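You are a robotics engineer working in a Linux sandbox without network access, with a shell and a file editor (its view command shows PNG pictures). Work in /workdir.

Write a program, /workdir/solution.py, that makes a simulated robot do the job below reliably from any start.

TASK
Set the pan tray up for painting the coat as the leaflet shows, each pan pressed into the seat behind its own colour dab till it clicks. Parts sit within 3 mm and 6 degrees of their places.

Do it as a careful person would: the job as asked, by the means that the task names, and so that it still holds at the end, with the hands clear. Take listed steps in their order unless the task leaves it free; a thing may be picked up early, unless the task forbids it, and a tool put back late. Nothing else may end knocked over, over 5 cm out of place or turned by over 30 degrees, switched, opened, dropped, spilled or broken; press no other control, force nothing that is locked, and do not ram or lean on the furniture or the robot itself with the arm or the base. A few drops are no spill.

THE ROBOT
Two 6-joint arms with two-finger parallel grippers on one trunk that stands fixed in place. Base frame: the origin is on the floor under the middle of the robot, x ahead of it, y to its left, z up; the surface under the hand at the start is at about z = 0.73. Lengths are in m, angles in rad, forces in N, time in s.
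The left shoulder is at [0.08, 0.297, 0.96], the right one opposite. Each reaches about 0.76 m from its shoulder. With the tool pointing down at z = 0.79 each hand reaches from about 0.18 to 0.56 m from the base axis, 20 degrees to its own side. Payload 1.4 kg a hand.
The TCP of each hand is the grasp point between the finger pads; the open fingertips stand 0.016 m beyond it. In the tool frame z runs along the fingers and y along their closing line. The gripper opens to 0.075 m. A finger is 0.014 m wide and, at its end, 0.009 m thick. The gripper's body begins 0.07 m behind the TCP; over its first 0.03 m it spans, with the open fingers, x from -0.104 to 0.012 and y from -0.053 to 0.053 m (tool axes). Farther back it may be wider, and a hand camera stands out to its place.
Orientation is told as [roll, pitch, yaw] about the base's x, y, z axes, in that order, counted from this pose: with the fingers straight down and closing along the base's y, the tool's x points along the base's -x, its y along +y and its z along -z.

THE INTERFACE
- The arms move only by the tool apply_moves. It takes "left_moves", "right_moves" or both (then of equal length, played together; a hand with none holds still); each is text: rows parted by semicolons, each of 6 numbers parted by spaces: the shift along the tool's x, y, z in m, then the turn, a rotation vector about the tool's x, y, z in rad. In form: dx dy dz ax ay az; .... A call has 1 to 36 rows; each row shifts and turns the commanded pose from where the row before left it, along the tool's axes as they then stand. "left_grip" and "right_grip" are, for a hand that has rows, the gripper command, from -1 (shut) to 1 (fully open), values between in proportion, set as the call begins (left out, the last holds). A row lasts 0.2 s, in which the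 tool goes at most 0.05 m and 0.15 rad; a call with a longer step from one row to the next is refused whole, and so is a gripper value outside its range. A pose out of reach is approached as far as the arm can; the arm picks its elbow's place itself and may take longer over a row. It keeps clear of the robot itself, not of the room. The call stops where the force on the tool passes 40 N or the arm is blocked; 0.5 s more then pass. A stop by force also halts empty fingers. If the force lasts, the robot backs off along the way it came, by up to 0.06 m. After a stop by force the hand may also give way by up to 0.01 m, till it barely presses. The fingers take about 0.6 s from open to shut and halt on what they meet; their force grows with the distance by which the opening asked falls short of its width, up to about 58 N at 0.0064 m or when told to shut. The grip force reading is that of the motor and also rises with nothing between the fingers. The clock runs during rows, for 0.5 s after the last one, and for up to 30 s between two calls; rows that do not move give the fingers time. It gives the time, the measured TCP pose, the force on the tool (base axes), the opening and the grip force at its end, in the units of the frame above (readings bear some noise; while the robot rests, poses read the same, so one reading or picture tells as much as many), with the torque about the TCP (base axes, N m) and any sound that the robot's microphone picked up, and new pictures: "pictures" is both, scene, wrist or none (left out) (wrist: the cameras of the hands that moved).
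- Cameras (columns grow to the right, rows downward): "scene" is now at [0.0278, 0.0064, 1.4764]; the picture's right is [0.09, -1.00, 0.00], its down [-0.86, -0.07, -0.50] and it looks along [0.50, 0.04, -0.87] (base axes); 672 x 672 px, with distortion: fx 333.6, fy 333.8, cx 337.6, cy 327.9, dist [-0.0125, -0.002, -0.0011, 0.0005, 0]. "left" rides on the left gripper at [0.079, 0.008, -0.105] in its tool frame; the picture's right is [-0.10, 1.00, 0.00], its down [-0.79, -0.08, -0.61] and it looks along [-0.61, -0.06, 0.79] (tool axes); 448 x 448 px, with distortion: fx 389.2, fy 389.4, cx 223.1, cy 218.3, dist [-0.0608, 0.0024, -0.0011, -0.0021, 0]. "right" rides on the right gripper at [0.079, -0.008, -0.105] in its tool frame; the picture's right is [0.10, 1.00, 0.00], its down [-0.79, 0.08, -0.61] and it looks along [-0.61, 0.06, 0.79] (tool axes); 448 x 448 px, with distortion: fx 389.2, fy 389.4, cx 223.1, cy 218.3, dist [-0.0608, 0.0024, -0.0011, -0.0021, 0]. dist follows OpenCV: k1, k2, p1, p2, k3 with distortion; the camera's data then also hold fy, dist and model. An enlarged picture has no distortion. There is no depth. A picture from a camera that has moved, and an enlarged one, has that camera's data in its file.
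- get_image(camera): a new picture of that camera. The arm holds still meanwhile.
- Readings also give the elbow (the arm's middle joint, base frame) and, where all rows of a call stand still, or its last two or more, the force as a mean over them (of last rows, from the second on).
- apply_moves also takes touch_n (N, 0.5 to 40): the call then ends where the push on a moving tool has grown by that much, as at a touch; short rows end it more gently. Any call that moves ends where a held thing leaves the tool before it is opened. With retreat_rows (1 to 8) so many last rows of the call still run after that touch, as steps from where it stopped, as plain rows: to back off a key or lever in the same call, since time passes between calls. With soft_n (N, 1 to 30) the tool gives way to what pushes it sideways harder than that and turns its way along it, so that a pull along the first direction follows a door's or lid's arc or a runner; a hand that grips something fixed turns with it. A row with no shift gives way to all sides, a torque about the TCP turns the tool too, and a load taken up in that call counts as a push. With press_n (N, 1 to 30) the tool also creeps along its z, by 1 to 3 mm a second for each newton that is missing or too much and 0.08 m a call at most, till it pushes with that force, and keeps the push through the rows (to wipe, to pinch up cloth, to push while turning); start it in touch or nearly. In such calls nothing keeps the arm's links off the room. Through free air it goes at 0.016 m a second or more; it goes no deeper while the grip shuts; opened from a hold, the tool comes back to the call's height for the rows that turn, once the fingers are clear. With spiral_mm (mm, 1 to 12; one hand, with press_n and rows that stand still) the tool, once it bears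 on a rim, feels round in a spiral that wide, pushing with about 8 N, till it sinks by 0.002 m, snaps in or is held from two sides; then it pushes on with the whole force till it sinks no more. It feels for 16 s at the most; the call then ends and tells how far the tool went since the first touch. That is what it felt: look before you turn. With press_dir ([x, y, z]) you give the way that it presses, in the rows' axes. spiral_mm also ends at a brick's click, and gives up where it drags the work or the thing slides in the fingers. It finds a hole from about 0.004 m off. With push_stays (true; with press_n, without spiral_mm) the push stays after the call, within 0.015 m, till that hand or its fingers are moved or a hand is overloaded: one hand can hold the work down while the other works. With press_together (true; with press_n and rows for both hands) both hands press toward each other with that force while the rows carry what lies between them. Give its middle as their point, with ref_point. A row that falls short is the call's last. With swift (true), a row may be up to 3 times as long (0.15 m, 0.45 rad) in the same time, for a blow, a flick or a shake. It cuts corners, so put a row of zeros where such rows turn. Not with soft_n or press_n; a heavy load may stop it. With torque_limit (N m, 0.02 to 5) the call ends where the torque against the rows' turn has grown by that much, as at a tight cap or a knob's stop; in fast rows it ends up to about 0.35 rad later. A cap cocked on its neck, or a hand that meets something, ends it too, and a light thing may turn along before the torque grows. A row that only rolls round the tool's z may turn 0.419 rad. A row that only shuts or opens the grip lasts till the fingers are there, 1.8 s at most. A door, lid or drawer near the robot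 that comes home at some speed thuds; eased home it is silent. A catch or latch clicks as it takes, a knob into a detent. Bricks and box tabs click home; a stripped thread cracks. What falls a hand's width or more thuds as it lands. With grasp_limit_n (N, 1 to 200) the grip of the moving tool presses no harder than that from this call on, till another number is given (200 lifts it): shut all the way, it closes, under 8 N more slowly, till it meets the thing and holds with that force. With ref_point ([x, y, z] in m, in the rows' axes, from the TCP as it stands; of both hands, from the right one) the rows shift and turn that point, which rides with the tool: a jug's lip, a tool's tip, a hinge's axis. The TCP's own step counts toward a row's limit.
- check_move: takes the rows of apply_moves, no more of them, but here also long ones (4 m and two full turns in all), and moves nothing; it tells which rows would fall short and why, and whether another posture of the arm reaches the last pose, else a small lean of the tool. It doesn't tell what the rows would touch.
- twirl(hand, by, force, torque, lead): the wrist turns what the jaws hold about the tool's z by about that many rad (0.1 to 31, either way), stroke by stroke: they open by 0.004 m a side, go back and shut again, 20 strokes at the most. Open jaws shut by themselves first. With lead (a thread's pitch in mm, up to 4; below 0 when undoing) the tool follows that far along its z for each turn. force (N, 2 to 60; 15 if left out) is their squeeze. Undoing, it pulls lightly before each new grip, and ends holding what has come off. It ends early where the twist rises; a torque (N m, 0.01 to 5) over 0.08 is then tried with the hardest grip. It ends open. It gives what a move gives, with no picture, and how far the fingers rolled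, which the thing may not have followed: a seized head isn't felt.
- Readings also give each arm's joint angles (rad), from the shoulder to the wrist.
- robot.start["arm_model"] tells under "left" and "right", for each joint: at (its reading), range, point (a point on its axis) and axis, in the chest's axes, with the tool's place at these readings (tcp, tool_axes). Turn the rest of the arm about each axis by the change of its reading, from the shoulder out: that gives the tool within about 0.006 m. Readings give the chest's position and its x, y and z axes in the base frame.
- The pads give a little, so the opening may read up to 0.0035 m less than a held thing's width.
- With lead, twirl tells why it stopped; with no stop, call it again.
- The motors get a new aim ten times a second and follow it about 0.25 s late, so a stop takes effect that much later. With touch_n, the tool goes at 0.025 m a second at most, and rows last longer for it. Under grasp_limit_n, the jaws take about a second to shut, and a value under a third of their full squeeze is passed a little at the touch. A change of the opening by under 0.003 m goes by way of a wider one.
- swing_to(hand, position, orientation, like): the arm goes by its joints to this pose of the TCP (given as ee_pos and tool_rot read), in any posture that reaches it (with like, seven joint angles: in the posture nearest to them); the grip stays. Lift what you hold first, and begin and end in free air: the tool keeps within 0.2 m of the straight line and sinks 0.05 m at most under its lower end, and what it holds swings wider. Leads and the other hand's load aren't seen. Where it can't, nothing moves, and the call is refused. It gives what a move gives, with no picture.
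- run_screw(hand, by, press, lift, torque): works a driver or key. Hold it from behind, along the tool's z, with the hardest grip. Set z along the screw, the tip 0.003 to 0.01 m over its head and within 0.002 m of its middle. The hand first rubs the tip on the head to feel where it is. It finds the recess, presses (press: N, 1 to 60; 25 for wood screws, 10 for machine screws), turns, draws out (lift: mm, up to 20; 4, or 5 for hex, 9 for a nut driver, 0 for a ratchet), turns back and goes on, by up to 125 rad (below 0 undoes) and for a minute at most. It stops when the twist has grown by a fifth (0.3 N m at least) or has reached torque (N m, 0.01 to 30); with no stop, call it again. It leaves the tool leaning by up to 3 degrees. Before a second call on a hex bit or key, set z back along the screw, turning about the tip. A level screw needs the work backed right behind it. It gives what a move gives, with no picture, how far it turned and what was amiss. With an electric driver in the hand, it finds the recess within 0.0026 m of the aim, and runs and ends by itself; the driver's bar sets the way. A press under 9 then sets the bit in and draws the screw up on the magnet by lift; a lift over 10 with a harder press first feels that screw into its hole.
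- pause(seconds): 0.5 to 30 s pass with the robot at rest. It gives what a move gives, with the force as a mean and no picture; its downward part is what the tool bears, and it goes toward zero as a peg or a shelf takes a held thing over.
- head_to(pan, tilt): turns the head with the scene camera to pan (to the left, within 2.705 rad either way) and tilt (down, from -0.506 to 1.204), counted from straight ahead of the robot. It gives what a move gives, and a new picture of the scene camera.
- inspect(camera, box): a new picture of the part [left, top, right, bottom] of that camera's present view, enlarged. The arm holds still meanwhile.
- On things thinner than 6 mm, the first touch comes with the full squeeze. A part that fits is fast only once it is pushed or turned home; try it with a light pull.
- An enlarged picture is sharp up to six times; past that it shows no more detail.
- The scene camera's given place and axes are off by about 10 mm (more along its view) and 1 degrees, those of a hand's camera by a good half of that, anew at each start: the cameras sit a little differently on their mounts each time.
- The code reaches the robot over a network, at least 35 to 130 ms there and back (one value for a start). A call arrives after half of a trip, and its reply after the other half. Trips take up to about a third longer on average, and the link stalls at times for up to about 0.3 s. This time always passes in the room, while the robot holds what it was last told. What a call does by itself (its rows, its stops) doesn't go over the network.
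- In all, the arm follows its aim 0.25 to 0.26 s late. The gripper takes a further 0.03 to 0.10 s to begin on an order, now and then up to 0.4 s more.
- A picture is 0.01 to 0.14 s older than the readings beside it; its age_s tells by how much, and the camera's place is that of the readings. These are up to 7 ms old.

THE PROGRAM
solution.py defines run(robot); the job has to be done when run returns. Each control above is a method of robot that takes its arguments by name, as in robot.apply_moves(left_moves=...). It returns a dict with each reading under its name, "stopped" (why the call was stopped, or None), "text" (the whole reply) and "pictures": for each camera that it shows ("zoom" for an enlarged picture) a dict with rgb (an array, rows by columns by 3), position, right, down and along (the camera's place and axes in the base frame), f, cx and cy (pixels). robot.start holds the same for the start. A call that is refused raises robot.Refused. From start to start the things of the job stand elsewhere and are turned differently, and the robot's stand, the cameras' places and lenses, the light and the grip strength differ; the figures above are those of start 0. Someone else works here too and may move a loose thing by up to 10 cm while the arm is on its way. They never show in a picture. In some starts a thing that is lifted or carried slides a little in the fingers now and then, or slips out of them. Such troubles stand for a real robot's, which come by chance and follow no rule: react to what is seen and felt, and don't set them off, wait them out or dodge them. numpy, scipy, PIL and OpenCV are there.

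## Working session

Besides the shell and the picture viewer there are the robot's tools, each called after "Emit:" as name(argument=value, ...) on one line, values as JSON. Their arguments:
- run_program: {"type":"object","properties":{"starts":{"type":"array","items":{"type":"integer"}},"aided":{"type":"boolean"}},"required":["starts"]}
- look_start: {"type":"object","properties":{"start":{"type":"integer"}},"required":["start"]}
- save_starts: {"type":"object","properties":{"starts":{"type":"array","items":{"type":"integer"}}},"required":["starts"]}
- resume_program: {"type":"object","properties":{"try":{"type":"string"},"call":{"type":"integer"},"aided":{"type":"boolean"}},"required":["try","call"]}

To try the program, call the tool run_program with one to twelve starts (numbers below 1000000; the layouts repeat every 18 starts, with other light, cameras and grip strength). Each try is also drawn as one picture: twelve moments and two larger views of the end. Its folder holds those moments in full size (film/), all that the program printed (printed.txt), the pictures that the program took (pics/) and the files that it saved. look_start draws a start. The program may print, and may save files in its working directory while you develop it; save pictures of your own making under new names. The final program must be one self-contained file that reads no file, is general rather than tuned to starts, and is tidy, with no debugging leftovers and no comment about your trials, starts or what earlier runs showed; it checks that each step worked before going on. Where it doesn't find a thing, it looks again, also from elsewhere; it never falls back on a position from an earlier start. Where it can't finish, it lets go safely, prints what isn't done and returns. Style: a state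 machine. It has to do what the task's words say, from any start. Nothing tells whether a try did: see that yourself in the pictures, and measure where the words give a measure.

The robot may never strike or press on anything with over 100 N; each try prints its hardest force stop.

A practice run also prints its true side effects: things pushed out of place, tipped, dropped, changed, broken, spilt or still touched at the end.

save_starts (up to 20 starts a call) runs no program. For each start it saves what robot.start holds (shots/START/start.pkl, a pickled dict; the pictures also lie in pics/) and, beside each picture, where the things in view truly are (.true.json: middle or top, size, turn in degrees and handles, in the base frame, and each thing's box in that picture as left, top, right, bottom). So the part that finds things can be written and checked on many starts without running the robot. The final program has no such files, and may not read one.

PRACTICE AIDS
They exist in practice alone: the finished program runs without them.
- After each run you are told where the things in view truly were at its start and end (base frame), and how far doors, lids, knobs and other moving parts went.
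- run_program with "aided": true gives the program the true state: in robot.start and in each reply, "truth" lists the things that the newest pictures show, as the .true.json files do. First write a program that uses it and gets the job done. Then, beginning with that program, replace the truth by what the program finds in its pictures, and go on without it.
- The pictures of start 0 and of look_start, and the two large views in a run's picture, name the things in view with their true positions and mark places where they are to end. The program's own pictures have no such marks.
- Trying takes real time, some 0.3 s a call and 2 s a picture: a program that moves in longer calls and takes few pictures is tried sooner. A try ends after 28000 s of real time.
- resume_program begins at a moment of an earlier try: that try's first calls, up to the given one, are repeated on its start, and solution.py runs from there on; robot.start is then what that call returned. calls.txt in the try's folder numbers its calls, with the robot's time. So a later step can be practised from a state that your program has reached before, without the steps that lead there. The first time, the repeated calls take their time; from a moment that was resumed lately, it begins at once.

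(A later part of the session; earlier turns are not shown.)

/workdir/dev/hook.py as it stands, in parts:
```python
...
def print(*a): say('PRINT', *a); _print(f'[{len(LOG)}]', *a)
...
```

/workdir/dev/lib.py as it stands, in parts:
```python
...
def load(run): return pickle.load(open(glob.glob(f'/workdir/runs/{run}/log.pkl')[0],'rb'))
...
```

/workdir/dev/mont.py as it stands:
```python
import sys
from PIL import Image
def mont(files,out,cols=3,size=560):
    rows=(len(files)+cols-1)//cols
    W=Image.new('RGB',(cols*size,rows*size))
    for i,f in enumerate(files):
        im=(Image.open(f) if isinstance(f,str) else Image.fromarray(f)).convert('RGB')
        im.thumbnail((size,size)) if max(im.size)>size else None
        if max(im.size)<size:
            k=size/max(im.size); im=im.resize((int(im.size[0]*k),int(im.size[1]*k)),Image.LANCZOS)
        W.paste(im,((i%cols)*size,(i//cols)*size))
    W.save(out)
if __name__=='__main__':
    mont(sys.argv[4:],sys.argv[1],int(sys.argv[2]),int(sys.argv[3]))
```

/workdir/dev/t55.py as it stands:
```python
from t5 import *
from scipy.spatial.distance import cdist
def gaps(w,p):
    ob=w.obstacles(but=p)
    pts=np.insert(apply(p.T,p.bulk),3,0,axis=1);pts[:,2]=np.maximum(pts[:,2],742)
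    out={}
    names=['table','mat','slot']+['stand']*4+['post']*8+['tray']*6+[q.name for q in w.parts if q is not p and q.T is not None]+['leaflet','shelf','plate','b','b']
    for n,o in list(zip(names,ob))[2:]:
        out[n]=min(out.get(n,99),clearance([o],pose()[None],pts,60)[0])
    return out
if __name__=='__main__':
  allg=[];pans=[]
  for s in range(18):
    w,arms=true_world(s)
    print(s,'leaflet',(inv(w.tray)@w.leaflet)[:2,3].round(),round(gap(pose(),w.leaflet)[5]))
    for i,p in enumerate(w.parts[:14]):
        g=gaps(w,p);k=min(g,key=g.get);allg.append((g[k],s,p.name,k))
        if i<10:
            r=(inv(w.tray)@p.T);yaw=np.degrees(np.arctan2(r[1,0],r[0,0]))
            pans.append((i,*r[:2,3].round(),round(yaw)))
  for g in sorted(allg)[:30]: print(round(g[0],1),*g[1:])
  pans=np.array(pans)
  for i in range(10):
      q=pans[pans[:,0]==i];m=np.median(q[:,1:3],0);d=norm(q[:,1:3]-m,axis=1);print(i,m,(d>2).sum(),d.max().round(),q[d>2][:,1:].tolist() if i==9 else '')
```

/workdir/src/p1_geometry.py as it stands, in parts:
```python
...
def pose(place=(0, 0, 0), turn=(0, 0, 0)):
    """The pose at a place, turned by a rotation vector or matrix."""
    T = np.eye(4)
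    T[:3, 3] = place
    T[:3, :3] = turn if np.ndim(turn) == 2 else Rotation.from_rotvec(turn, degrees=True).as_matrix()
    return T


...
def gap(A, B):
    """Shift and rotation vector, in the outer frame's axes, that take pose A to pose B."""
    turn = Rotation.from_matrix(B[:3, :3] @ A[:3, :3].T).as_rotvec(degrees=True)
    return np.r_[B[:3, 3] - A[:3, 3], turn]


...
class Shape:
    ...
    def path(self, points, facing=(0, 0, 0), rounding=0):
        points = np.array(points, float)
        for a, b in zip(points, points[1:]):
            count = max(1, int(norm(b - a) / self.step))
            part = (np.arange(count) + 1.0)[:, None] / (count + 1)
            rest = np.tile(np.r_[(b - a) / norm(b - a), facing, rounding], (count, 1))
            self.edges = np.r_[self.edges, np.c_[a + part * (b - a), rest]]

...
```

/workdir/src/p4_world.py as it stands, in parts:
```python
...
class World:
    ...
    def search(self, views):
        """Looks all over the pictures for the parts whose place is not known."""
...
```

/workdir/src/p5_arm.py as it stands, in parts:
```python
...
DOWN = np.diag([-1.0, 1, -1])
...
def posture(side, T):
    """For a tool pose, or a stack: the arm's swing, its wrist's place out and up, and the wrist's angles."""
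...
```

```bash
cd /workdir; cat src/p1_*.py | sed -n 1,222p
```

```text
"""Sets the pan tray up as its leaflet shows.

The scene camera finds the tray and the parts, a planner picks a hand and a hold for each part
(by way of a free spot on the mat where one hold will not do), and the hand's camera steers the
grasp and the insertion. Lengths are in mm and angles in degrees; a pose is a 4 x 4 matrix.
"""
import copy
import functools
import itertools
import re

import cv2
import numpy as np
from scipy.optimize import linear_sum_assignment
from scipy.spatial import ConvexHull
from scipy.spatial.distance import cdist
from scipy.spatial.transform import Rotation

# ---------------------------------------------------------------------------------- geometry

X, Y, Z = np.eye(3)
norm = np.linalg.norm


def pose(place=(0, 0, 0), turn=(0, 0, 0)):
    """The pose at a place, turned by a rotation vector or matrix."""
    T = np.eye(4)
    T[:3, 3] = place
    T[:3, :3] = turn if np.ndim(turn) == 2 else Rotation.from_rotvec(turn, degrees=True).as_matrix()
    return T


def spin(axis, angle):
    return pose(turn=axis * angle)


def inv(T):
    return np.linalg.inv(T)


def apply(T, points):
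    """Points carried by a pose, or by each of a stack of poses."""
    return points @ np.swapaxes(T[..., :3, :3], -1, -2) + T[..., None, :3, 3]


def gap(A, B):
    """Shift and rotation vector, in the outer frame's axes, that take pose A to pose B."""
    turn = Rotation.from_matrix(B[:3, :3] @ A[:3, :3].T).as_rotvec(degrees=True)
    return np.r_[B[:3, 3] - A[:3, 3], turn]


def moved(T, by):
    """A pose, or each of a stack, after such a shift and turn."""
    T = T.copy()
    turns = Rotation.from_rotvec(by[..., 3:].reshape(-1, 3), degrees=True).as_matrix()
    T[..., :3, :3] = turns.reshape(by.shape[:-1] + (3, 3)) @ T[..., :3, :3]
    T[..., :3, 3] += by[..., :3]
    return T


def raised(T, height):
    return pose(Z * height) @ T


def tilt(T):
    return np.degrees(np.arccos(np.clip(T[..., 2, 2], -1, 1)))


def corners(low, high):
    return np.array(list(itertools.product(*zip(low, high))), float)


def circle(centre, radius, count):
    angle = np.arange(count) * 2 * np.pi / count
    return np.add(centre, radius * np.c_[np.cos(angle), np.sin(angle), 0 * angle])


def hull(points):
    """The planes of the convex solid round some points, repeated to a fixed count."""
    planes = np.unique(ConvexHull(points).equations.round(6), axis=0)
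    return np.resize(planes, (20, 4))


def hidden(points, eye, solids, swell):
    """Which points lie behind one of the convex solids, swollen by so much, as seen from the eye."""
    if not len(solids):
        return np.zeros(len(points), bool)
    solids = np.asarray(solids)
    start = np.einsum("pi,sji->psj", points, solids[..., :3]) + solids[..., 3] - swell
    end = solids[..., :3] @ eye + solids[..., 3] - swell
    cross = start / np.where(start == end, 1e-9, start - end)
    enter = np.where(start >= end, cross, 0).max(2)
    leave = np.where(start < end, cross, 1).min(2)
    return (np.maximum(enter, 0) < np.minimum(leave, 1)).any(1)


class Shape:
    """What a camera can make out of a thing: its edges, its tinted faces and what it hides."""

    def __init__(self, half=(0, 0, 0), step=2.0):
        self.half = np.array(half, float)
        self.step = step
        self.edges = np.zeros((0, 10))      # point, tangent, side from which alone it shows, rounding
        self.lathe = np.zeros((0, 3))       # station on the axis, radius, slope
        self.axis = Z
        self.solids = []
        self.skin = np.zeros((0, 3))        # where its colour shows
        self.round = False
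        self.same = [pose()]                # turns that leave it looking the same
        self.stances = [pose()]             # the ways in which it can lie, the right one first

    def bulk(self):
        """Points all over the outside of the shape."""
        grid = np.array(list(itertools.product(*(np.linspace(-1, 1, int(h / 2.5) + 2) for h in self.half))))
        grid = grid[abs(grid).max(1) == 1]
        if self.round:
            grid[:, :2] *= (abs(grid[:, :2]).max(1) / (norm(grid[:, :2], axis=1) + 1e-9))[:, None]
        return grid * self.half

    def path(self, points, facing=(0, 0, 0), rounding=0):
        points = np.array(points, float)
            count = max(1, int(norm(b - a) / self.step))
            part = (np.arange(count) + 1.0)[:, None] / (count + 1)
            rest = np.tile(np.r_[(b - a) / norm(b - a), facing, rounding], (count, 1))
            self.edges = np.r_[self.edges, np.c_[a + part * (b - a), rest]]

    def frame(self, centre, half_x, half_y, facing=0, rounding=0):
        """A level rectangle; facing 1 or -1 shows each side from outside or inside only."""
        for out, along in ((X * half_x, Y * half_y), (Y * half_y, X * half_x)):
            for side in (1, -1):
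                middle = np.add(centre, side * out)
                self.path([middle - along, middle + along], facing * side * out / norm(out), rounding)

    def slab(self, centre, half_y, profile, pieces):
        """A plate from the right half of its outline in x and z, and that of its convex pieces."""
        def faces(points):
            return [np.insert(np.array(points, float), 1, side * half_y, axis=1) + centre for side in (-1, 1)]
        outline = faces(profile + [(-x, z) for x, z in profile[::-1]] + profile[:1])
        for points in outline + list(np.stack(outline, 1)[:-1]):
            self.path(points)
        for piece in pieces:
            right, left = (np.concatenate(faces([(side * x, z) for x, z in piece])) for side in (1, -1))
            self.solids += [hull(np.r_[right, left])] if min(piece)[0] == 0 else [hull(right), hull(left)]

    def ring(self, centre, radius, facing=0):
        out = circle((0, 0, 0), 1, int(2 * np.pi * radius / self.step))
        self.edges = np.r_[self.edges, np.c_[centre + radius * out, np.cross(Z, out), facing * out, np.zeros(len(out))]]

    def turned(self, axis, profile):
        """The outline of a round body from its profile of (station, radius)."""
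        self.axis = axis
        for a, b in zip(np.array(profile, float), profile[1:]):
            count = max(1, int((b[0] - a[0]) / self.step))
            part = (np.arange(count) + 1.0)[:, None] / (count + 1)
            slope = np.full(count, (b[1] - a[1]) / (b[0] - a[0]))
            self.lathe = np.r_[self.lathe, np.c_[a + part * (b - a), slope]]

    def sunk(self, depth):
        """The same shape with its foot hidden in a seat."""
        shape = copy.copy(self)
        shape.edges = self.edges[self.edges[:, 2] > depth - self.half[2]]
        return shape

    def holding(self, things):
        """The same shape, partly hidden by things that are set into it, as (pose, shape)."""
        shape = copy.copy(self)
        shape.solids = self.solids + [planes @ inv(T) - (0, 0, 0, 1.2) for T, thing in things for planes in thing.solids]
        return shape

    def seen_from(self, eye):
        """Points and tangents of the edges that show from an eye in the shape's own frame."""
        edges = self.edges.copy()
        sight = eye - edges[:, :3]
        facing = (sight * edges[:, 6:9]).sum(1) / norm(sight, axis=1)
        up = np.cross(edges[:, 3:6], sight)
        edges[:, :3] += up * (edges[:, 9] * np.sign(up[:, 2]) / (norm(up, axis=1) + 1e-9))[:, None]
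        edges = edges[(facing > 0.1) | ~edges[:, 6:9].any(1)]
        found = [edges[~hidden(edges[:, :3], eye, self.solids, -0.2), :6]]
        across = eye - self.axis * (eye @ self.axis)
        station, radius, slope = self.lathe.T[:, :, None]
        cos = (radius + slope * (eye @ self.axis - station)) / (norm(across) + 1e-9)
        across /= norm(across) + 1e-9
        for side in (1, -1):
            out = cos * across + side * np.sqrt(abs(1 - cos ** 2)) * np.cross(self.axis, across)
            tangent = (self.axis + slope * out) / np.hypot(1, slope)
            found.append(np.c_[station * self.axis + radius * out, tangent][abs(cos[:, 0]) < 0.9])
        found = np.concatenate(found)
        return found[:, :3], found[:, 3:]


class Cup(Shape):
    """A round vessel with a rounded lip."""

    def __init__(self, radius, height, wall, floor, lip):
        super().__init__((radius, radius, height / 2))
        self.wall, self.floor = wall, floor - height / 2
        self.lip = lip                      # the radius and height of the lip's core
        self.round = True
        self.ring(Z * (0.7 - height / 2), radius - 0.3)
        self.turned(Z, [(-height / 2, radius), (height / 2, radius)])
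        self.solids = [hull(np.r_[circle(Z * height / 2, radius, 18), circle(Z * (0.7 - height / 2), radius - 0.3, 18)])]
        self.skin = circle((0, 0, 0), radius * 0.7, 12)
        self.same = [spin(Z, yaw) for yaw in range(0, 360, 15)]
        self.stances += [spin(X, 90), spin(X, 180)]

    def seen_from(self, eye):
        radius, _, top = self.half
        out = circle((0, 0, 0), 1, int(2 * np.pi * radius / self.step))
        along = np.cross(Z, out)
        lip = out * self.lip[0] + Z * self.lip[1]
        grazing = np.cross(along, eye - lip)
        grazing /= norm(grazing, axis=1)[:, None]
        found = [np.hstack(super().seen_from(eye))]
        for normals in (grazing, -grazing):
            clear = (normals[:, 2] > -0.3) & ((eye[2] > top) | (out @ eye > radius))
            found.append(np.c_[lip + normals * self.wall / 2, along][clear])
        if eye[2] > top:
            floor = out * (radius - self.wall) + Z * self.floor
            mouth = floor + (eye - floor) * (top - self.floor) / (eye[2] - self.floor)
            found.append(np.c_[floor, along][norm(mouth[:, :2], axis=1) < radius - self.wall - 0.5])
        return np.hsplit(np.concatenate(found), 2)
```

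```bash
cd /workdir; cat > dev/t57.py <<'EOF'
import glob,re,sys,collections
st=collections.defaultdict(list)
for f in sorted(glob.glob('/workdir/runs/*/trace.txt')):
    run=int(f.split('/')[-2][:3])
    if run<int(sys.argv[1]): continue
    cur=None;n=0
    for l in open(f):
        m=re.search(r'== (.*?) at ',l)
        if m: cur=re.sub(r'pan \d.*','pan',m[1]).split()[-1]; n=0
        if 'pressed:' in l: n+=1
        if ' check ' in l and n: st[cur].append((n,'home True' in l)); n=0
        if 'does not go into' in l: st[cur].append((n,'FAIL')); n=0
for k,v in st.items(): print(k,len(v),sorted(collections.Counter(v).items(),key=str))
EOF
python3 dev/t57.py 15
```

```text
pan 232 [((1, False), 17), ((1, True), 175), ((2, False), 2), ((2, True), 20), ((4, True), 9), ((6, True), 1), ((8, 'FAIL'), 8)]
dipper 49 [((1, False), 2), ((1, True), 41), ((2, True), 1), ((3, False), 1), ((6, True), 1), ((8, 'FAIL'), 3)]
dish 22 [((1, False), 1), ((1, True), 21)]
rest 24 [((1, True), 17), ((2, True), 3), ((3, True), 2), ((8, 'FAIL'), 2)]
brush 53 [((1, False), 9), ((1, True), 44)]
```

```bash
cd /workdir; cat > dev/t57.py <<'EOF'
import glob,re,sys,collections
st=collections.defaultdict(list)
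for f in sorted(glob.glob('/workdir/runs/*/trace.txt')):
    run=int(f.split('/')[-2][:3])
    if run<int(sys.argv[1]): continue
    cur=None;n=0; odd=[]
    for l in open(f):
        m=re.search(r'== (.*?) at ',l)
        if m: full=m[1]; cur=re.sub(r'pan \d.*','pan',m[1]).split()[-1]; n=0; arm=re.search(r': (left|right)',l)[1][0]
        if 'pressed:' in l: n+=1
        r=None
        if ' check ' in l and n: r=(n,'home True' in l)
        if 'does not go into' in l: r=(n,'FAIL')
        if r:
            st[cur].append(r); n=0
            if r!=(1,True): odd.append(f"{full.replace(' of the','').replace(' row','')}/{arm}@{l[1:].split()[0]}:{r[0]}{'' if r[1] is True else r[1]}")
    print(f.split('/')[-2],', '.join(odd))
for k,v in st.items(): print(k,len(v),sorted(collections.Counter(v).items(),key=str))
EOF
python3 dev/t57.py 15
```

```text
015_start0 pan 1 back/l@54:2, pan 3 back/l@280:8FAIL, pan 4 back/l@406:4, pan 5 back/l@487:4, pan 1 front/l@531:2, pan 2 front/l@747:8FAIL, pan 4 front/l@1037:8FAIL, front dipper/r@1534:3False, front dipper/r@1563:1False, front dipper/r@1594:1False, yellow brush/r@1758:1False
015_start16 pan 2 back/l@91:2, pan 5 back/r@310:8FAIL, pan 3 front/l@645:8FAIL, brush rest/r@899:2
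015_start6 pan 3 back/l@114:2, pan 4 back/l@160:2, pan 2 front/l@445:8FAIL, pan 4 front/l@668:8FAIL
015_start8 pan 3 front/l@470:8FAIL, pan 3 front/l@584:4, yellow brush/r@838:1False
016_start7 
017_start0 
018_start7 pan 2 back/l@98:1False
019_start1 pan 1 back/l@94:2, pan 3 back/l@155:1False, pan 3 front/l@338:1False, pan 5 front/l@405:1False, yellow brush/r@675:1False
019_start10 pan 1 back/l@61:2, pan 4 back/r@188:2False, pan 1 front/l@315:2, pan 2 front/l@403:4, pan 4 front/l@478:2, brush rest/l@767:3
019_start12 
019_start3 pan 4 back/l@157:2, pan 2 front/l@258:2, pan 5 front/l@340:1False
019_start4 pan 4 back/r@190:1False, pan 1 front/l@286:1False, pan 3 front/l@371:2, pan 5 front/r@452:1False, blue brush/r@672:1False, yellow brush/r@738:1False
019_start5 pan 1 back/l@101:4, pan 5 front/l@398:2False, blue brush/l@679:1False
019_start7 front dipper/r@419:8FAIL
019_start9 pan 4 back/l@172:4
020_start0 pan 4 back/l@141:2, pan 5 back/l@162:1False, pan 5 front/l@341:2
020_start11 pan 1 back/l@99:4, pan 3 back/l@176:2, pan 4 back/l@227:2, pan 4 front/l@384:1False, pan 5 front/l@436:1False, back dipper/r@499:2, brush rest/l@646:2
020_start12 brush rest/r@537:8FAIL
020_start13 pan 5 back/l@217:6, front dipper/r@509:8FAIL, front dipper/l@663:8FAIL, front dipper/r@780:6, brush rest/r@952:8FAIL, brush rest/r@1031:2, blue brush/r@1063:1False
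020_start14 pan 4 back/l@150:2, pan 5 back/l@230:4, pan 1 front/l@270:2, yellow brush/r@632:1False
020_start15 pan 5 back/r@195:1False, mixing dish/r@474:1False
020_start17 pan 2 back/l@119:4, pan 4 back/r@208:1False
020_start2 pan 1 back/l@67:2, pan 4 front/l@298:2, brush rest/l@576:3
020_start5 blue brush/l@571:1False
020_start6 pan 3 back/l@107:1False, pan 4 back/l@154:1False, pan 5 back/l@204:1False, pan 5 front/l@363:1False
021_start5 
022_start1 
022_start10 
022_start17 
022_start5 
023_start19 
023_start20 
023_start23 
023_start41 
023_start5 
023_start59 
pan 232 [((1, False), 17), ((1, True), 175), ((2, False), 2), ((2, True), 20), ((4, True), 9), ((6, True), 1), ((8, 'FAIL'), 8)]
dipper 49 [((1, False), 2), ((1, True), 41), ((2, True), 1), ((3, False), 1), ((6, True), 1), ((8, 'FAIL'), 3)]
dish 22 [((1, False), 1), ((1, True), 21)]
rest 24 [((1, True), 17), ((2, True), 3), ((3, True), 2), ((8, 'FAIL'), 2)]
brush 53 [((1, False), 9), ((1, True), 44)]
```

```bash
cd /workdir; g(){ echo "--- $1"; awk -F'[][ ]' -v a=$2 -v b=$3 '$2>=a && $2<=b' runs/$1/trace.txt | grep -E "==|sink|bearing.*off|pressed|check" | cut -c1-150 | awk '/sink/{print prev; print; getline; print; next} /==|check|pressed/{print} {prev=$0}'; }; g 020_start11 15 99; g 020_start13 120 217; g 020_start14 152 230; g 020_start17 50 119
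```

```text
--- 020_start11
[28 t81.9]   bearing 0.92 d [ 0.3  0.4  0.4  0.  -0.1  0.1] off [-0.4  0.7  8.5  0.1  0.3 -0. ]
[40 t95.4]   sink 12 miss [ 2.2 -0.5  1.5] lead [-11.6   3.2 -18.3] Fz 4.6
[41 t95.4]   bearing 0.92 d [ 0.2 -0.4  1.3  0.1 -0.2 -0. ] off [ 2.8 -0.9  3.   0.1 -1.  -0.1]
[43 t98.3]   pressed: clicked False offers 1
[47 t102.1]   bearing 0.92 d [-0.9 -1.3 -0.6  0.1  0.1 -0. ] off [-0.2 -0.4  5.   0.3  0.   0.1]
[59 t115.6]   sink 12 miss [ 2.6 -0.6  1.1] lead [ -9.7   2.7 -19.8] Fz 3.0
[60 t115.6]   bearing 0.95 d [ 1.1  1.3  1.8 -0.  -0.2  0.2] off [ 4.   0.6  3.7 -0.2 -2.7  0.2]
[62 t119.0]   pressed: clicked False offers 2
[66 t122.8]   bearing 0.94 d [ 0.2  0.8 -0.4 -0.1  0.1 -0. ] off [-0.2  1.8  5.4  0.1  0.2  0.2]
[77 t135.3]   sink 11 miss [ 2.9 -0.9  2. ] lead [ -7.6   2.5 -18.7] Fz 3.4
[78 t135.3]   bearing 0.93 d [ 0.3 -0.3  1.1 -0.  -0.2 -0.1] off [ 4.6 -1.2  3.1 -0.  -0.5 -0. ]
[80 t138.3]   pressed: clicked False offers 3
[83 t140.4]   bearing 0.93 d [ 0.1  0.1  0.7  0.  -0.   0. ] off [-0.1  0.2  8.6 -0.   0.3  0.3]
[95 t154.0]   sink 12 miss [-0.  -0.  -1.9] lead [ -2.6   0.4 -15.1] Fz 3.2
[96 t155.0]   pressed: clicked True offers 3
[99 t158.1]   check 0.95 off [ 0.6  0.  -0.9 -1.   2.2  0.2] home True
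[99 t158.1] == pan 2 of the back row at [396. 223. 745.] tilt 0: left c14.8 w24/38 lean 30,30 slack 35,30 
--- 020_start13
[130 t243.6]   bearing 0.88 d [ 0.1  0.1  0.2 -0.   0.1  0. ] off [-0.7  0.1  8.9  0.4  0.1 -0.3]
[140 t254.8]   sink 10 miss [ 0.8 -0.9  4.5] lead [ -1.7   2.  -18. ] Fz 6.8
[141 t254.8]   bearing 0.88 d [-0.1 -0.5  0.4 -0.1 -0.2  0.1] off [ 0.7 -1.4  4.7  0.6 -0.2  0.1]
[143 t257.6]   pressed: clicked False offers 1
[144 t257.6]   bearing 0.89 d [-0.2  0.4 -1.   0.1  0.2  0. ] off [-0.3 -0.7  5.1  0.9  0.  -0.2]
[153 t267.2]   sink 9 miss [ 0.3 -0.5  3.5] lead [ -1.2   2.3 -19.4] Fz 5.3
[154 t267.2]   bearing 0.88 d [-0.5 -1.4  1.1 -0.  -0.1 -0.3] off [-0.1 -2.1  4.6 -0.3 -0.4 -0. ]
[156 t270.2]   pressed: clicked False offers 2
[157 t270.2]   bearing 0.89 d [ 0.3  1.3 -1.1  0.1  0.1  0.2] off [-0.7 -2.3  7.1 -0.6 -0.1 -0.7]
[167 t281.7]   sink 10 miss [ 0.7 -0.3  3.8] lead [ -2.6   3.7 -20.7] Fz 5.9
[168 t281.7]   bearing 0.87 d [ 0.  -0.8  0.9 -0.1 -0.1 -0. ] off [ 0.8 -2.7  4.7 -0.1 -0.2  0.3]
[170 t286.0]   pressed: clicked False offers 3
[174 t288.6]   bearing 0.89 d [-0.4 -0.9  0.3 -0.1  0.  -0.1] off [-1.1 -1.2  8.6 -0.   0.   0.1]
[183 t298.3]   sink 9 miss [ 1.7 -1.   4.1] lead [ -5.    6.1 -20.8] Fz 4.8
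[184 t298.3]   bearing 0.88 d [-0.4 -1.   0.7 -0.1 -0.1 -0.2] off [ 1.4 -0.7  4.7 -0.2 -0.5 -0.1]
[186 t302.7]   pressed: clicked False offers 4
[187 t302.7]   bearing 0.89 d [ 0.8  1.7 -0.7  0.1  0.1  0.2] off [ 1.4 -0.7 11.7 -0.2 -0.1 -0.1]
[199 t316.5]   sink 12 miss [ 0.2 -0.2  4. ] lead [ -1.4   1.2 -19.4] Fz 4.8
[200 t316.5]   bearing 0.88 d [-0.2 -0.4  0.7 -0.1 -0.  -0. ] off [ 1.5 -0.7  4.6  0.1 -0.1  0.2]
[202 t319.3]   pressed: clicked False offers 5
[203 t319.3]   bearing 0.89 d [-0.5 -0.1 -0.8  0.1  0.1 -0. ] off [ 1.1 -0.4  9.7 -0.3 -0.3  0.3]
[213 t329.9]   sink 10 miss [0.3 0.4 0.2] lead [ -2.9  -0.9 -12.5] Fz 0.7
[214 t330.9]   pressed: clicked True offers 5
[217 t333.7]   check 0.93 off [ 0.  -0.1 -0.8  3.6  0.3 -0.5] home True
[217 t333.7] == pan 1 of the front row at [403. 279. 745.] tilt 0: left c2.7 w24/38 lean 0,0 slack 50,49 
--- 020_start14
[165 t298.5]   bearing 0.92 d [ 0.4  0.  -0.2 -0.1  0.1  0. ] off [ 0.6  1.   7.   0.4 -0.6  0.3]
[177 t312.0]   sink 12 miss [ 0.8 -0.8  2.4] lead [ -4.7   3.5 -19. ] Fz 7.6
[178 t312.0]   bearing 0.90 d [-0.2 -1.8  0.8 -0.1 -0.2 -0.2] off [ 0.8 -2.6  3.1 -0.2 -0.3 -0.1]
[180 t315.9]   pressed: clicked False offers 1
[185 t319.5]   bearing 0.92 d [-0.6 -1.2 -0.8  0.2  0.1 -0.3] off [-0.7 -1.4  4.7  0.3  0.9 -0.1]
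[198 t333.0]   sink 13 miss [ 2.2 -1.2  1.5] lead [ -9.7   7.  -20.7] Fz 5.8
[199 t333.0]   bearing 0.91 d [ 0.8 -0.5  1.3 -0.1 -0.3  0.2] off [ 3.1 -1.7  2.7 -0.5 -1.7  0.2]
[201 t336.7]   pressed: clicked False offers 2
[204 t338.9]   bearing 0.92 d [ 0.3  0.9 -0.  -0.  -0.   0. ] off [ 0.2 -0.1  9.8  0.1 -1.2  0.2]
[215 t350.4]   sink 11 miss [ 0.4 -0.2  2.2] lead [ -1.8   2.  -20.4] Fz 6.7
[216 t350.4]   bearing 0.90 d [-0.6 -2.1  0.7 -0.1 -0.  -0.2] off [ 1.3 -2.4  2.9 -0.2 -0.1 -0.2]
[218 t354.1]   pressed: clicked False offers 3
[219 t354.1]   bearing 0.91 d [-0.4  0.6 -1.   0.1  0.   0.1] off [ 0.6 -2.   6.9 -0.   0.  -0.3]
[227 t362.8]   sink 8 miss [ 0.4 -0.5 -1.3] lead [-1.2  1.1 -7.8] Fz -0.4
[227 t362.8]   pressed: clicked True offers 3
[230 t365.9]   check 0.93 off [ 0.6 -0.3 -1.2 -0.3  1.4 -0.1] home True
[230 t365.9] == pan 1 of the front row at [453. 260. 745.] tilt 0: left c2.8 w24/38 lean 0,0 slack 42,40 
--- 020_start17

[60 t119.5]   sink 14 miss [ 0.8 -2.1  0.9] lead [ -3.    4.1 -18.8] Fz 7.0
[61 t119.5]   bearing 0.79 d [-0.1 -0.9  1.4 -0.2  0.  -0. ] off [ 0.7 -3.3  2.2 -0.5 -0.2 -0.2]
[63 t124.4]   pressed: clicked False offers 1
[68 t129.8]   bearing 0.80 d [-0.8 -1.6  0.1  0.   0.1 -0.2] off [-0.8 -1.8 10.4  0.1  0.1  0. ]
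[81 t145.2]   sink 13 miss [ 1.8 -0.9  0.9] lead [ -6.1   2.2 -18.5] Fz 4.4
[82 t145.2]   bearing 0.80 d [ 0.5  0.1  1.  -0.  -0.1  0.1] off [ 2.5 -0.9  1.9 -0.4 -0.6 -0.1]
[84 t150.4]   pressed: clicked False offers 2
[88 t154.8]   bearing 0.80 d [ 0.2  0.5 -0.1  0.  -0.  -0. ] off [ 0.9  1.   7.5  0.2 -0.3  0.2]
[100 t168.9]   sink 12 miss [ 0.8 -0.6  1.1] lead [ -4.1   1.1 -19.5] Fz 4.5
[101 t168.9]   bearing 0.81 d [ 0.2  0.2  1.1  0.1 -0.1  0.1] off [ 1.1 -1.9  2.2 -0.4 -0.3  0.2]
[103 t173.6]   pressed: clicked False offers 3
[107 t178.2]   bearing 0.80 d [-0.3 -0.3  0.2 -0.  -0.1 -0. ] off [-1.1 -1.   9.1 -0.3  0.  -0.1]
[116 t189.8]   sink 9 miss [ 0.4  0.1 -2.1] lead [-0.6  0.9 -7.4] Fz 0.4
[116 t189.8]   pressed: clicked True offers 3
[119 t192.6]   check 0.85 off [ 0.  -0.3 -1.5 -1.4  0.6 -0.2] home True
[119 t192.6] == pan 3 of the back row at [402. 220. 745.] tilt 0: left c8.8 w24/38 lean 20,20 slack 47,30 
```

```bash
cd /workdir; pkill -f t56.py; cat /tmp/cov_a.txt /tmp/cov_b.txt | grep -c done; cat /tmp/cov_*.txt | grep NONE; sed -n 1,60p dev/lib.py; cat > dev/t58.py <<'EOF'
import sys,pickle
sys.path.insert(0,'/workdir/dev')
import numpy as np
src=''.join(open(f).read() for f in sorted(__import__('glob').glob('/workdir/src/p*.py')))
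exec(src)
np.set_printoptions(suppress=True,linewidth=200,precision=2)
def joints(side,T):
    swing,out,up,pitch,yaw,roll=posture(side,T)
    stretch=np.hypot(out,up)
    bend=np.arccos(((stretch**2-264**2-252.2**2)/(2*264*252.2)).clip(-1,1))
    sh=np.arctan2(out,up)-np.arctan2(252.2*np.sin(bend),264+252.2*np.cos(bend))
    return np.array([swing,sh,bend+0.24,pitch-sh-bend-0.24,yaw,roll])
def readpose(r,n):
    return pose(1000*np.array(r[n+'_ee_pos']),Rotation.from_euler('xyz',r[n+'_tool_rot']).as_matrix()@DOWN)
def series(run,name):
    log=pickle.load(open(f'/workdir/runs/{run}/log.pkl','rb'))['log']
    side=1 if name=='left' else -1
    C=None;out=[]
    for i,(c,k,r) in enumerate(log):
        if c!='apply_moves': continue
        if name+'_moves' not in k:
            continue
        R=readpose(r,name)
        if C is None: C=R
        else:
            for row in k[name+'_moves'].split(';'):
                v=np.array(row.split(),float); C=C@pose(v[:3]*1000,np.degrees(v[3:]))
        out.append((i+1,C,R,joints(side,C),joints(side,R),r))
    return out
if __name__=='__main__':
    S=series(sys.argv[1],sys.argv[2]); a,b=int(sys.argv[3]),int(sys.argv[4]); prev=None
    for i,C,R,qc,qr,r in S:
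        if a<=i<=b and prev is not None:
            print(i,'lead mrad',(1000*(qc-qr)).round(0),'dq',(1000*(qr-prev)).round(1),'xyz lead',gap(R,C)[:3].round(1),'F',r[sys.argv[2]+'_contact_force'])
        prev=qr
EOF
python3 dev/t58.py 020_start11 left 15 62
```

```text
69
28 [550.  80.] 13 [748.  78. 742.] t0: NONE
73 [500.  30.] 12 [ 741. -153.  739.] t0: NONE
84 [550.  80.] 12 [ 763. -158.  739.] t0: NONE
92 [500. -20.] 12 [ 759. -346.  739.] t0: NONE
import glob,pickle,json,sys,time
for _f in sorted(glob.glob('/workdir/src/p[0-9]*.py')): exec(compile(open(_f).read(),_f,'exec'))
sys.path.insert(0,'/workdir/dev')
from mont import mont
np.set_printoptions(suppress=True,linewidth=200,precision=2)
def load(run): return pickle.load(open(glob.glob(f'/workdir/runs/{run}/log.pkl')[0],'rb'))
def draw(view,items,k=2,gamma=0.7,crop=None):
    im=cv2.resize(np.uint8(255*(view.rgb/255.)**gamma),None,fx=k,fy=k,interpolation=cv2.INTER_CUBIC)
    cols=[(255,0,0),(0,200,0),(0,120,255),(255,0,255),(255,160,0)]
    for j,(shape,T) in enumerate(items):
        for u,w in view.outline(shape,T)[1]:
            cv2.circle(im,(int(((u+.5)*k-.5)*16),int(((w+.5)*k-.5)*16)),18,cols[j%5],-1,cv2.LINE_AA,4)
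    if crop is not None:
        u,w=(np.array(crop[:2])*k).astype(int);r=int(crop[2]*k)
        im=cv2.copyMakeBorder(im,r,r,r,r,0)[max(w,0):max(w,0)+2*r,max(u,0):max(u,0)+2*r]
    return im
def ortho(view,T,ext,res=0.1,grid=5,gamma=0.6):
    "picture rectified onto the plane z=0 of pose T"
    A,B=np.meshgrid(np.arange(ext[0],ext[1],res),np.arange(ext[2],ext[3],res))
    im=view.sample(view.project(apply(T,np.stack([A,B,0*A],-1).reshape(-1,3))).reshape(*A.shape,2),view.rgb)
    im=np.uint8(255*(im/255.)**gamma).copy();o=im.copy()
    for x in np.arange(np.ceil(ext[0]/grid)*grid,ext[1],grid): cv2.line(o,(int(round((x-ext[0])/res)),0),(int(round((x-ext[0])/res)),9999),(255,0,0) if x==0 else (0,200,255),1)
    for x in np.arange(np.ceil(ext[2]/grid)*grid,ext[3],grid): cv2.line(o,(0,int(round((x-ext[2])/res))),(9999,int(round((x-ext[2])/res))),(255,0,0) if x==0 else (0,200,255),1)
    return cv2.addWeighted(im,.55,o,.45,0)
def stack(ims,out):
    w=max(i.shape[1] for i in ims)
    cv2.imwrite(out,np.vstack([cv2.copyMakeBorder(i,0,4,0,w-i.shape[1],0) for i in ims])[...,::-1])
def runview(run,call,camera=None,D=None):
    D=D or load(run);r=D['log'][call-1][2];name=list(r['pictures'])[0];p=dict(r['pictures'][name])
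    k=sum(len(l[2]['pictures']) for l in D['log'][:call-1])
    f=sorted((f for f in glob.glob(f'/workdir/runs/{run}/pics/*.png') if '/000_' not in f),key=lambda f:int(f.split('/')[-1].split('_')[0]))[k];p['rgb']=cv2.imread(f)[...,::-1].copy()
    return View(p,camera)
16 lead mrad [  4.  16. -23.   8. -10.   6.] dq [ -0.5  32.7   1.8 -19.9  -1.2  -0.2] xyz lead [ 3.3  4.8 -2. ] F [-0.4, -0.3, 0.6]
17 lead mrad [  3.  14. -22.   5. -11.   7.] dq [ 1.1  5.9 -3.8 -1.9  0.6  1. ] xyz lead [ 4.1  4.5 -1. ] F [-1.9, -0.6, 2.9]
18 lead mrad [  5.  16. -22.  11.  -7.  10.] dq [ -2.7  -1.8   0.5 -11.1  -5.5  -2.1] xyz lead [ 2.5  4.6 -2.4] F [-0.7, -0.4, 0.8]
19 lead mrad [  4.  16. -22.  11.  -9.   6.] dq [ 1.8  1.6 -1.3  0.9  4.1  6.8] xyz lead [ 2.1  4.1 -2.6] F [-0.7, -0.2, 0.3]
20 lead mrad [  4.  16. -22.  13. -10.   6.] dq [-0.2 -0.1  0.  -1.6  1.5 -0.5] xyz lead [ 1.7  4.4 -2.8] F [-0.4, 0.6, 0.4]
21 lead mrad [  7.  -5. -16.   8.  -5.  10.] dq [  1.4 -45.1 -10.   65.    0.8   1.4] xyz lead [4.5 5.6 6.6] F [-1.1, -1.2, -0.7]
23 lead mrad [  7.  24. -27.  11.  -7.   4.] dq [-479.   236.2 -507.3  231.  -378.8 -600.4] xyz lead [ 3.5  4.3 -4.8] F [-0.3, 0.5, 0.4]
25 lead mrad [  6.  22. -29.  10.  -3.  -0.] dq [ -4.   42.2 -27.2   0.1   2.4 -23.7] xyz lead [ 3.7  2.6 -3.9] F [-1.9, 1.2, 0.2]
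26 lead mrad [  5.  21. -28.   8.  -3.  -1.] dq [-0.8  2.9 -2.9  1.   3.3 -3.4] xyz lead [ 3.9  2.5 -3.3] F [-2.0, 0.4, -0.2]
27 lead mrad [  6.  22. -30.   9.  -4.  -1.] dq [-1.3 -1.3  2.3 -1.7  2.1 -2.6] xyz lead [ 4.6  2.8 -3.2] F [-1.1, 0.6, -0.2]
29 lead mrad [  6.  18. -22.   1.  -5.  -1.] dq [-0.5  5.5 -1.5 -4.  -0.3 -0.5] xyz lead [ 4.4  2.9 -3. ] F [-2.3, 0.9, 1.5]
30 lead mrad [  7.  18. -20.   4.  -5.   1.] dq [ -1.2   0.5   6.6 -15.7  -0.6  -2.5] xyz lead [ 3.3  3.9 -4. ] F [0.2, 0.0, 0.2]
31 lead mrad [  7.  19. -14.   1.  -5.   3.] dq [-0.2  0.4 -0.3 -2.5  0.6 -0.5] xyz lead [ 2.2  4.8 -6.1] F [0.0, 0.1, -0.9]
32 lead mrad [  7.  19. -15.   5.  -6.   4.] dq [ 0.7  1.2  6.6 -7.9  0.4  0.6] xyz lead [ 1.7  5.1 -6. ] F [2.4, -1.3, 1.0]
33 lead mrad [  6.  19. -12.   5.  -6.   5.] dq [ 1.1  1.8 -0.1 -3.4 -1.1 -0.4] xyz lead [ 0.3  4.9 -7.4] F [-2.6, 1.9, 3.5]
34 lead mrad [  7.  26. -18.  14.  -5.   4.] dq [ -1.   -5.   10.2 -10.2  -1.1   1.9] xyz lead [-0.6  5.4 -9.8] F [-0.7, -0.1, 0.0]
35 lead mrad [  4.  26. -11.  10.  -4.   6.] dq [  2.7   4.7 -10.1   7.5  -0.1  -1.6] xyz lead [ -2.7   4.5 -11.8] F [5.6, -2.9, 1.3]
36 lead mrad [  7.  28. -12.  15.   1.   7.] dq [-4.5 -0.8  5.  -4.8 -4.7 -0.2] xyz lead [ -3.4   5.7 -13.1] F [-0.2, 0.4, 3.0]
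37 lead mrad [  8.  32. -13.  19.   1.   4.] dq [ 0.3 -0.7  1.9 -2.1  2.9  4.5] xyz lead [ -4.4   6.3 -15. ] F [-1.6, 1.1, 2.4]
38 lead mrad [  8.  36. -12.  20.   1.   3.] dq [ 1.4  1.  -0.9 -0.6  1.5 -0.4] xyz lead [ -5.9   6.5 -17.8] F [1.3, 0.3, 4.3]
39 lead mrad [10. 39. -8. 19.  5.  4.] dq [-1.8  1.5 -2.2  1.7 -2.9 -1.6] xyz lead [ -7.1   7.5 -20.6] F [-1.1, 0.7, 4.3]
40 lead mrad [ 9. 43. -7. 20.  6.  2.] dq [ 1.5 -0.2  1.8 -1.8  0.8  1.3] xyz lead [ -8.5   7.4 -23.3] F [-2.3, 1.9, 4.6]
42 lead mrad [  6.  26. -14.   6.  -4.   2.] dq [  1.2   3.3 -12.9   7.8  -0.9   1.4] xyz lead [ -0.2   4.8 -10.3] F [5.0, -2.2, 2.7]
43 lead mrad [  8.  17. -36.  21.  -5.   4.] dq [-0.8 -0.5 -1.3  6.8 -1.9 -0. ] xyz lead [4.9 4.3 0.6] F [-1.5, 0.6, 0.1]
45 lead mrad [  9.   8. -29.  18.  -2.   6.] dq [  0.9  -1.4 -12.8  31.5   2.8  -6.2] xyz lead [4.8 4.2 3.6] F [-1.1, 0.5, -0.9]
46 lead mrad [  7.   3. -24.  17.  -1.   6.] dq [ 1.8 -1.  -0.1  0.6  1.4  0.8] xyz lead [4.3 3.4 5. ] F [5.9, -2.1, -2.1]
48 lead mrad [ 12.   4. -20.  10.   5.   9.] dq [-2.9  0.9  1.1 -1.  -2.9 -1.7] xyz lead [5.  4.8 3.7] F [0.6, -0.7, -0.6]
49 lead mrad [ 11.   6. -16.  -0.   6.   8.] dq [ 3.1  0.3 -0.2  0.7  4.2  2.4] xyz lead [5.3 4.5 1.9] F [-1.0, -0.3, -0.3]
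50 lead mrad [ 10.  10. -15.   4.  -3.   8.] dq [  2.4  -1.9   4.2 -13.8  11.6   0.2] xyz lead [ 3.8  5.9 -0.9] F [6.0, -2.8, 0.0]
51 lead mrad [  9.  10. -17.   8.  -8.   8.] dq [ 1.6  2.5  4.2 -5.   1.5  1. ] xyz lead [ 3.5  5.9 -0.6] F [1.0, -0.5, 0.6]
52 lead mrad [  8.  14. -15.   4. -11.   5.] dq [ 0.2 -0.1 -0.8  1.9 -2.5  3.3] xyz lead [ 3.   5.6 -2.8] F [-1.8, 0.3, -0.9]
53 lead mrad [  7.  16. -15.   6. -13.   3.] dq [ 0.   1.2  1.1 -4.2 -0.6  0.4] xyz lead [ 2.1  5.7 -4.2] F [-1.5, 0.8, 0.6]
54 lead mrad [  9.  18. -13.   4.  -6.   7.] dq [ -3.2   1.6  -1.7   1.2 -10.2  -6.1] xyz lead [ 1.5  6.1 -6. ] F [-2.8, 0.2, 2.6]
55 lead mrad [  6.  23. -14.   6.  -7.   6.] dq [ 3.1 -3.1  3.8 -4.1  3.8  1.6] xyz lead [ 0.2  5.2 -8.8] F [4.6, -0.8, 2.3]
56 lead mrad [  7.  25. -10.   4.  -6.   5.] dq [-1.9  3.6 -3.7  1.4 -0.5  1.4] xyz lead [ -0.7   5.9 -10.9] F [-3.9, 1.3, 2.4]
57 lead mrad [  7.  30. -11.   7.  -5.   6.] dq [ 0.3 -0.7  3.6 -6.1  0.  -0.7] xyz lead [ -2.    6.1 -13.7] F [-0.7, -0.1, 2.2]
58 lead mrad [  7.  35. -10.   7.  -4.   6.] dq [-0.2  0.7 -0.  -0.6 -0.1 -0.2] xyz lead [ -3.2   6.4 -16.4] F [-0.5, 0.7, 3.1]
59 lead mrad [ 7. 37. -5.  5. -3.  6.] dq [ 0.1  2.4 -4.3  1.9  0.1  0.1] xyz lead [ -5.    6.8 -19.3] F [-2.7, 0.9, 3.0]
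61 lead mrad [  8.  23. -31.  16.  -5.   4.] dq [-0.1 -0.9 -2.9  3.8 -0.  -0.1] xyz lead [ 3.3  4.7 -4.3] F [-1.7, 1.3, 0.7]
62 lead mrad [  8.  10. -27.  11.  -5.   4.] dq [  0.    0.  -19.6  28.2  -0.2  -0.2] xyz lead [5.5 4.  2.6] F [-1.2, 0.7, -0.5]
```

```bash
cd /workdir; cat > dev/t59.py <<'EOF'
from t58 import *
n=sys.argv[2];S=series(sys.argv[1],n); a,b=int(sys.argv[3]),int(sys.argv[4]); prev=None
for i,C,R,qc,qr,r in S:
    q=np.array(r[n+'_joint angles'])
    if a<=i<=b and prev is not None:
        print(i,'cmd',gap(pC,C).round(1),'got',gap(pR,R).round(1),'dq',(1000*(q-prev)).round(0),'dqc',(1000*(qc-pqc)).round(0))
    prev=q;pC=C;pR=R;pqc=qc
EOF
cd dev; python3 t59.py 020_start11 left 25 62
```

```text
25 cmd [  0.9  -5.8 -13.3  -1.    0.7   0.8] got [  0.7  -4.1 -14.3  -0.6   0.8   0.8] dq [  6.  42.   0. -28.   4.  -3.  24.] dqc [ -5.  41. -28.  -0.   7. -28.]
26 cmd [ 0.2 -1.4 -0.2 -0.3 -0.   0. ] got [-0.1 -1.2 -0.8 -0.2  0.1  0. ] dq [ 0.  2.  0. -2. -2. -4.  4.] dqc [-1.  2. -2. -1.  3. -4.]
27 cmd [ 0.2 -0.7  0.2 -0.1 -0.1  0. ] got [-0.4 -1.1  0.1 -0.2 -0.  -0. ] dq [ 1.  0.  0.  0.  0. -2.  1.] dqc [-1. -0. -0. -1.  1. -2.]
29 cmd [ 0.2 -0.3 -2.  -0.1 -0.2  0. ] got [ 0.3 -0.4 -2.2  0.   0.   0. ] dq [ 0.  4.  0.  0. -3.  0.  0.] dqc [ -1.   1.   7. -12.  -1.  -1.]
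30 cmd [-0.  -0.1 -2.  -0.1 -0.2  0. ] got [ 1.1 -1.1 -1.  -0.2 -0.5  0.1] dq [  2.   1.   0.   9. -18.   0.   2.] dqc [ -0.   1.   9. -13.  -0.  -0.]
31 cmd [-0.6  0.5 -2.   0.1  0.1 -0. ] got [ 0.5 -0.4  0.1 -0.1 -0.1 -0. ] dq [ 0.  0.  0.  0. -3.  2.  2.] dqc [ 0.  1.  6. -6. -0.  1.]
32 cmd [-0.9  0.7 -2.   0.1  0.1 -0. ] got [-0.4  0.5 -2.1  0.   0.   0. ] dq [ 0.  2.  0.  3. -7.  0.  0.] dqc [ 0.  1.  6. -4. -0.  1.]
33 cmd [-0.7  0.5 -2.   0.1  0.1 -0. ] got [ 0.7  0.6 -0.6  0.  -0.1  0.1] dq [-2.  2.  0.  2. -5.  0.  0.] dqc [ 0.  2.  3. -3. -1.  1.]
34 cmd [-1.1  0.1 -2.   0.1  0.2 -0.1] got [-0.2 -0.3  0.4  0.  -0.3 -0.1] dq [ 2. -4.  0.  9. -7.  2. -2.] dqc [-0.  2.  3. -2. -0.  1.]
35 cmd [-1.   0.3 -2.   0.1  0.4 -0. ] got [ 1.1  1.2  0.  -0.   0.1  0.2] dq [-3.  2.  0. -9.  5.  0.  0.] dqc [ 0.  4. -2.  4.  1.  0.]
36 cmd [-1.6 -0.4 -2.   0.1  0.3 -0.1] got [-0.9 -1.6 -0.7  0.2 -0.1 -0.1] dq [ 5.  0.  0.  5. -4.  3.  2.] dqc [-1.  2.  3.  0.  1.  1.]
37 cmd [-1.1  0.5 -2.  -0.   0.3 -0.1] got [-0.1 -0.1 -0.1  0.   0.  -0.3] dq [ 0.  0.  0.  0.  0. -1. -4.] dqc [1. 3. 1. 2. 3. 1.]
38 cmd [-1.1  0.6 -3.  -0.   0.3  0.1] got [ 0.4  0.4 -0.2 -0.1 -0.   0. ] dq [-2.  0.  0.  2. -3. -2.  0.] dqc [ 1.  5.  1.  0.  2. -1.]
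39 cmd [-1.3  0.4 -3.   0.   0.3  0. ] got [-0.1 -0.6 -0.2  0.1  0.   0.1] dq [ 2.  2.  0. -4.  2.  2.  0.] dqc [ 0.  5.  1.  0.  1. -1.]
40 cmd [-1.3  0.7 -3.  -0.   0.3  0. ] got [ 0.1  0.8 -0.3  0.   0.   0. ] dq [-2.  2.  0.  0.  0.  0.  0.] dqc [ 1.  4.  3. -1.  2. -0.]
42 cmd [10.2 -2.3 14.7 -0.2 -2.3  0.2] got [ 1.9  0.3  1.7  0.1 -0.1  0. ] dq [ -2.   1.   0. -10.   7.   0.  -1.] dqc [ -2. -14. -20.  -6. -11.   2.]
43 cmd [ 4.2 -0.3 11.   0.  -0.6  0.1] got [-1.   0.2  0.1  0.2  0.2  0. ] dq [ 2.  0.  0. -2.  6.  1.  0.] dqc [  1. -10. -23.  22.  -3.   2.]
45 cmd [-2.7  0.6  4.9 -0.2  0.8  0.1] got [-2.6  0.7  2.  -0.   1.   0.3] dq [ -2.  -1.   0. -12.  32.  -1.   5.] dqc [  2. -11.  -5.  28.   6.  -5.]
46 cmd [-0.2  0.   1.9 -0.1 -0.1 -0.1] got [ 0.3  0.8  0.5 -0.  -0.   0. ] dq [-1. -2.  0.  0.  0. -2.  0.] dqc [ 0. -6.  4. -0.  2.  1.]
48 cmd [ 0.1  0.3 -2.  -0.2 -0.  -0.1] got [-0.6 -1.1 -0.7  0.1  0.   0. ] dq [3. 0. 0. 2. 0. 2. 0.] dqc [ 1.  2.  5. -9.  3.  1.]
49 cmd [ 0.5  0.9 -2.  -0.2 -0.  -0.1] got [ 0.2  1.2 -0.2 -0.1  0.1 -0.1] dq [-2.  2.  0.  0. -2. -2.  0.] dqc [ 3.  2.  5. -9.  5.  2.]
50 cmd [ 0.4  0.2 -2.  -0.1 -0.1 -0. ] got [ 1.9 -1.2  0.8 -0.7 -0.4 -0.2] dq [ -5.  -2.   0.   1. -12. -14.  -2.] dqc [  1.   2.   5. -10.   3.   1.]
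51 cmd [-0.7  0.9 -2.   0.3  0.1  0.1] got [-0.4  0.9 -2.3 -0.   0.1 -0. ] dq [ 0.  2.  0.  7. -7.  0.  0.] dqc [-0.  3.  2. -1. -4.  1.]
52 cmd [-0.5  0.4 -2.   0.3  0.1  0.1] got [ 0.   0.7  0.2  0.2  0.  -0.1] dq [ 0.  0.  0. -3.  5.  3. -3.] dqc [-1.  3.  1. -2. -5.  0.]
53 cmd [-0.5  0.  -2.   0.1  0.1  0.1] got [ 0.4  0.  -0.6  0.  -0.1 -0. ] dq [ 0.  1.  0.  2. -5.  0.  0.] dqc [-1.  3.  1. -2. -3. -2.]
54 cmd [-0.7  0.  -2.   0.1  0.1  0.1] got [-0.1 -0.4 -0.3  0.3 -0.1  0.4] dq [2. 0. 0. 1. 0. 9. 5.] dqc [-1.  3.  1. -1. -3. -2.]
55 cmd [-0.7  0.2 -2.  -0.   0.2 -0.1] got [ 0.6  1.1  0.8 -0.2 -0.1 -0. ] dq [-2. -1.  0.  0. -4. -3. -2.] dqc [ 1.  3.  2. -2.  3.  1.]
56 cmd [-1.  -0.3 -3.   0.1  0.3 -0.1] got [-0.1 -1.  -0.9  0.1  0.1 -0.2] dq [2. 3. 0. 0. 0. 1. 0.] dqc [-1.  5.  0. -1.  1.  0.]
57 cmd [-1.   0.2 -3.   0.   0.2 -0. ] got [ 0.4  0.  -0.2 -0.1 -0.2  0. ] dq [ 0.  0.  0.  0. -3.  0.  0.] dqc [ 0.  4.  3. -3.  1. -0.]
58 cmd [-1.2  0.2 -3.   0.1  0.3 -0. ] got [ 0.  -0.1 -0.3  0.   0.   0. ] dq [ 0.  2.  0. -1.  2.  0.  0.] dqc [-0.  5.  1. -0.  1.  0.]
59 cmd [-1.2  0.3 -3.   0.1  0.3 -0. ] got [ 0.5 -0.1 -0.1  0.   0.   0. ] dq [ 0.  2.  0. -2. -2. -1.  0.] dqc [ 0.  5.  1. -0.  1.  0.]
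61 cmd [ 8.5 -2.1 16.1 -0.5 -1.6  0.2] got [ 0.2 -0.1  1.1  0.   0.   0. ] dq [ 0.  0.  0. -5.  7.  1.  0.] dqc [  1. -14. -29.  15.  -2.  -2.]
62 cmd [ 2.  -0.6 10.7 -0.1 -0.4  0. ] got [-0.2  0.1  3.8  0.2  0.5  0. ] dq [  0.  -2.   0. -18.  26.   0.   2.] dqc [ -0. -14. -16.  23.  -1.  -0.]
```

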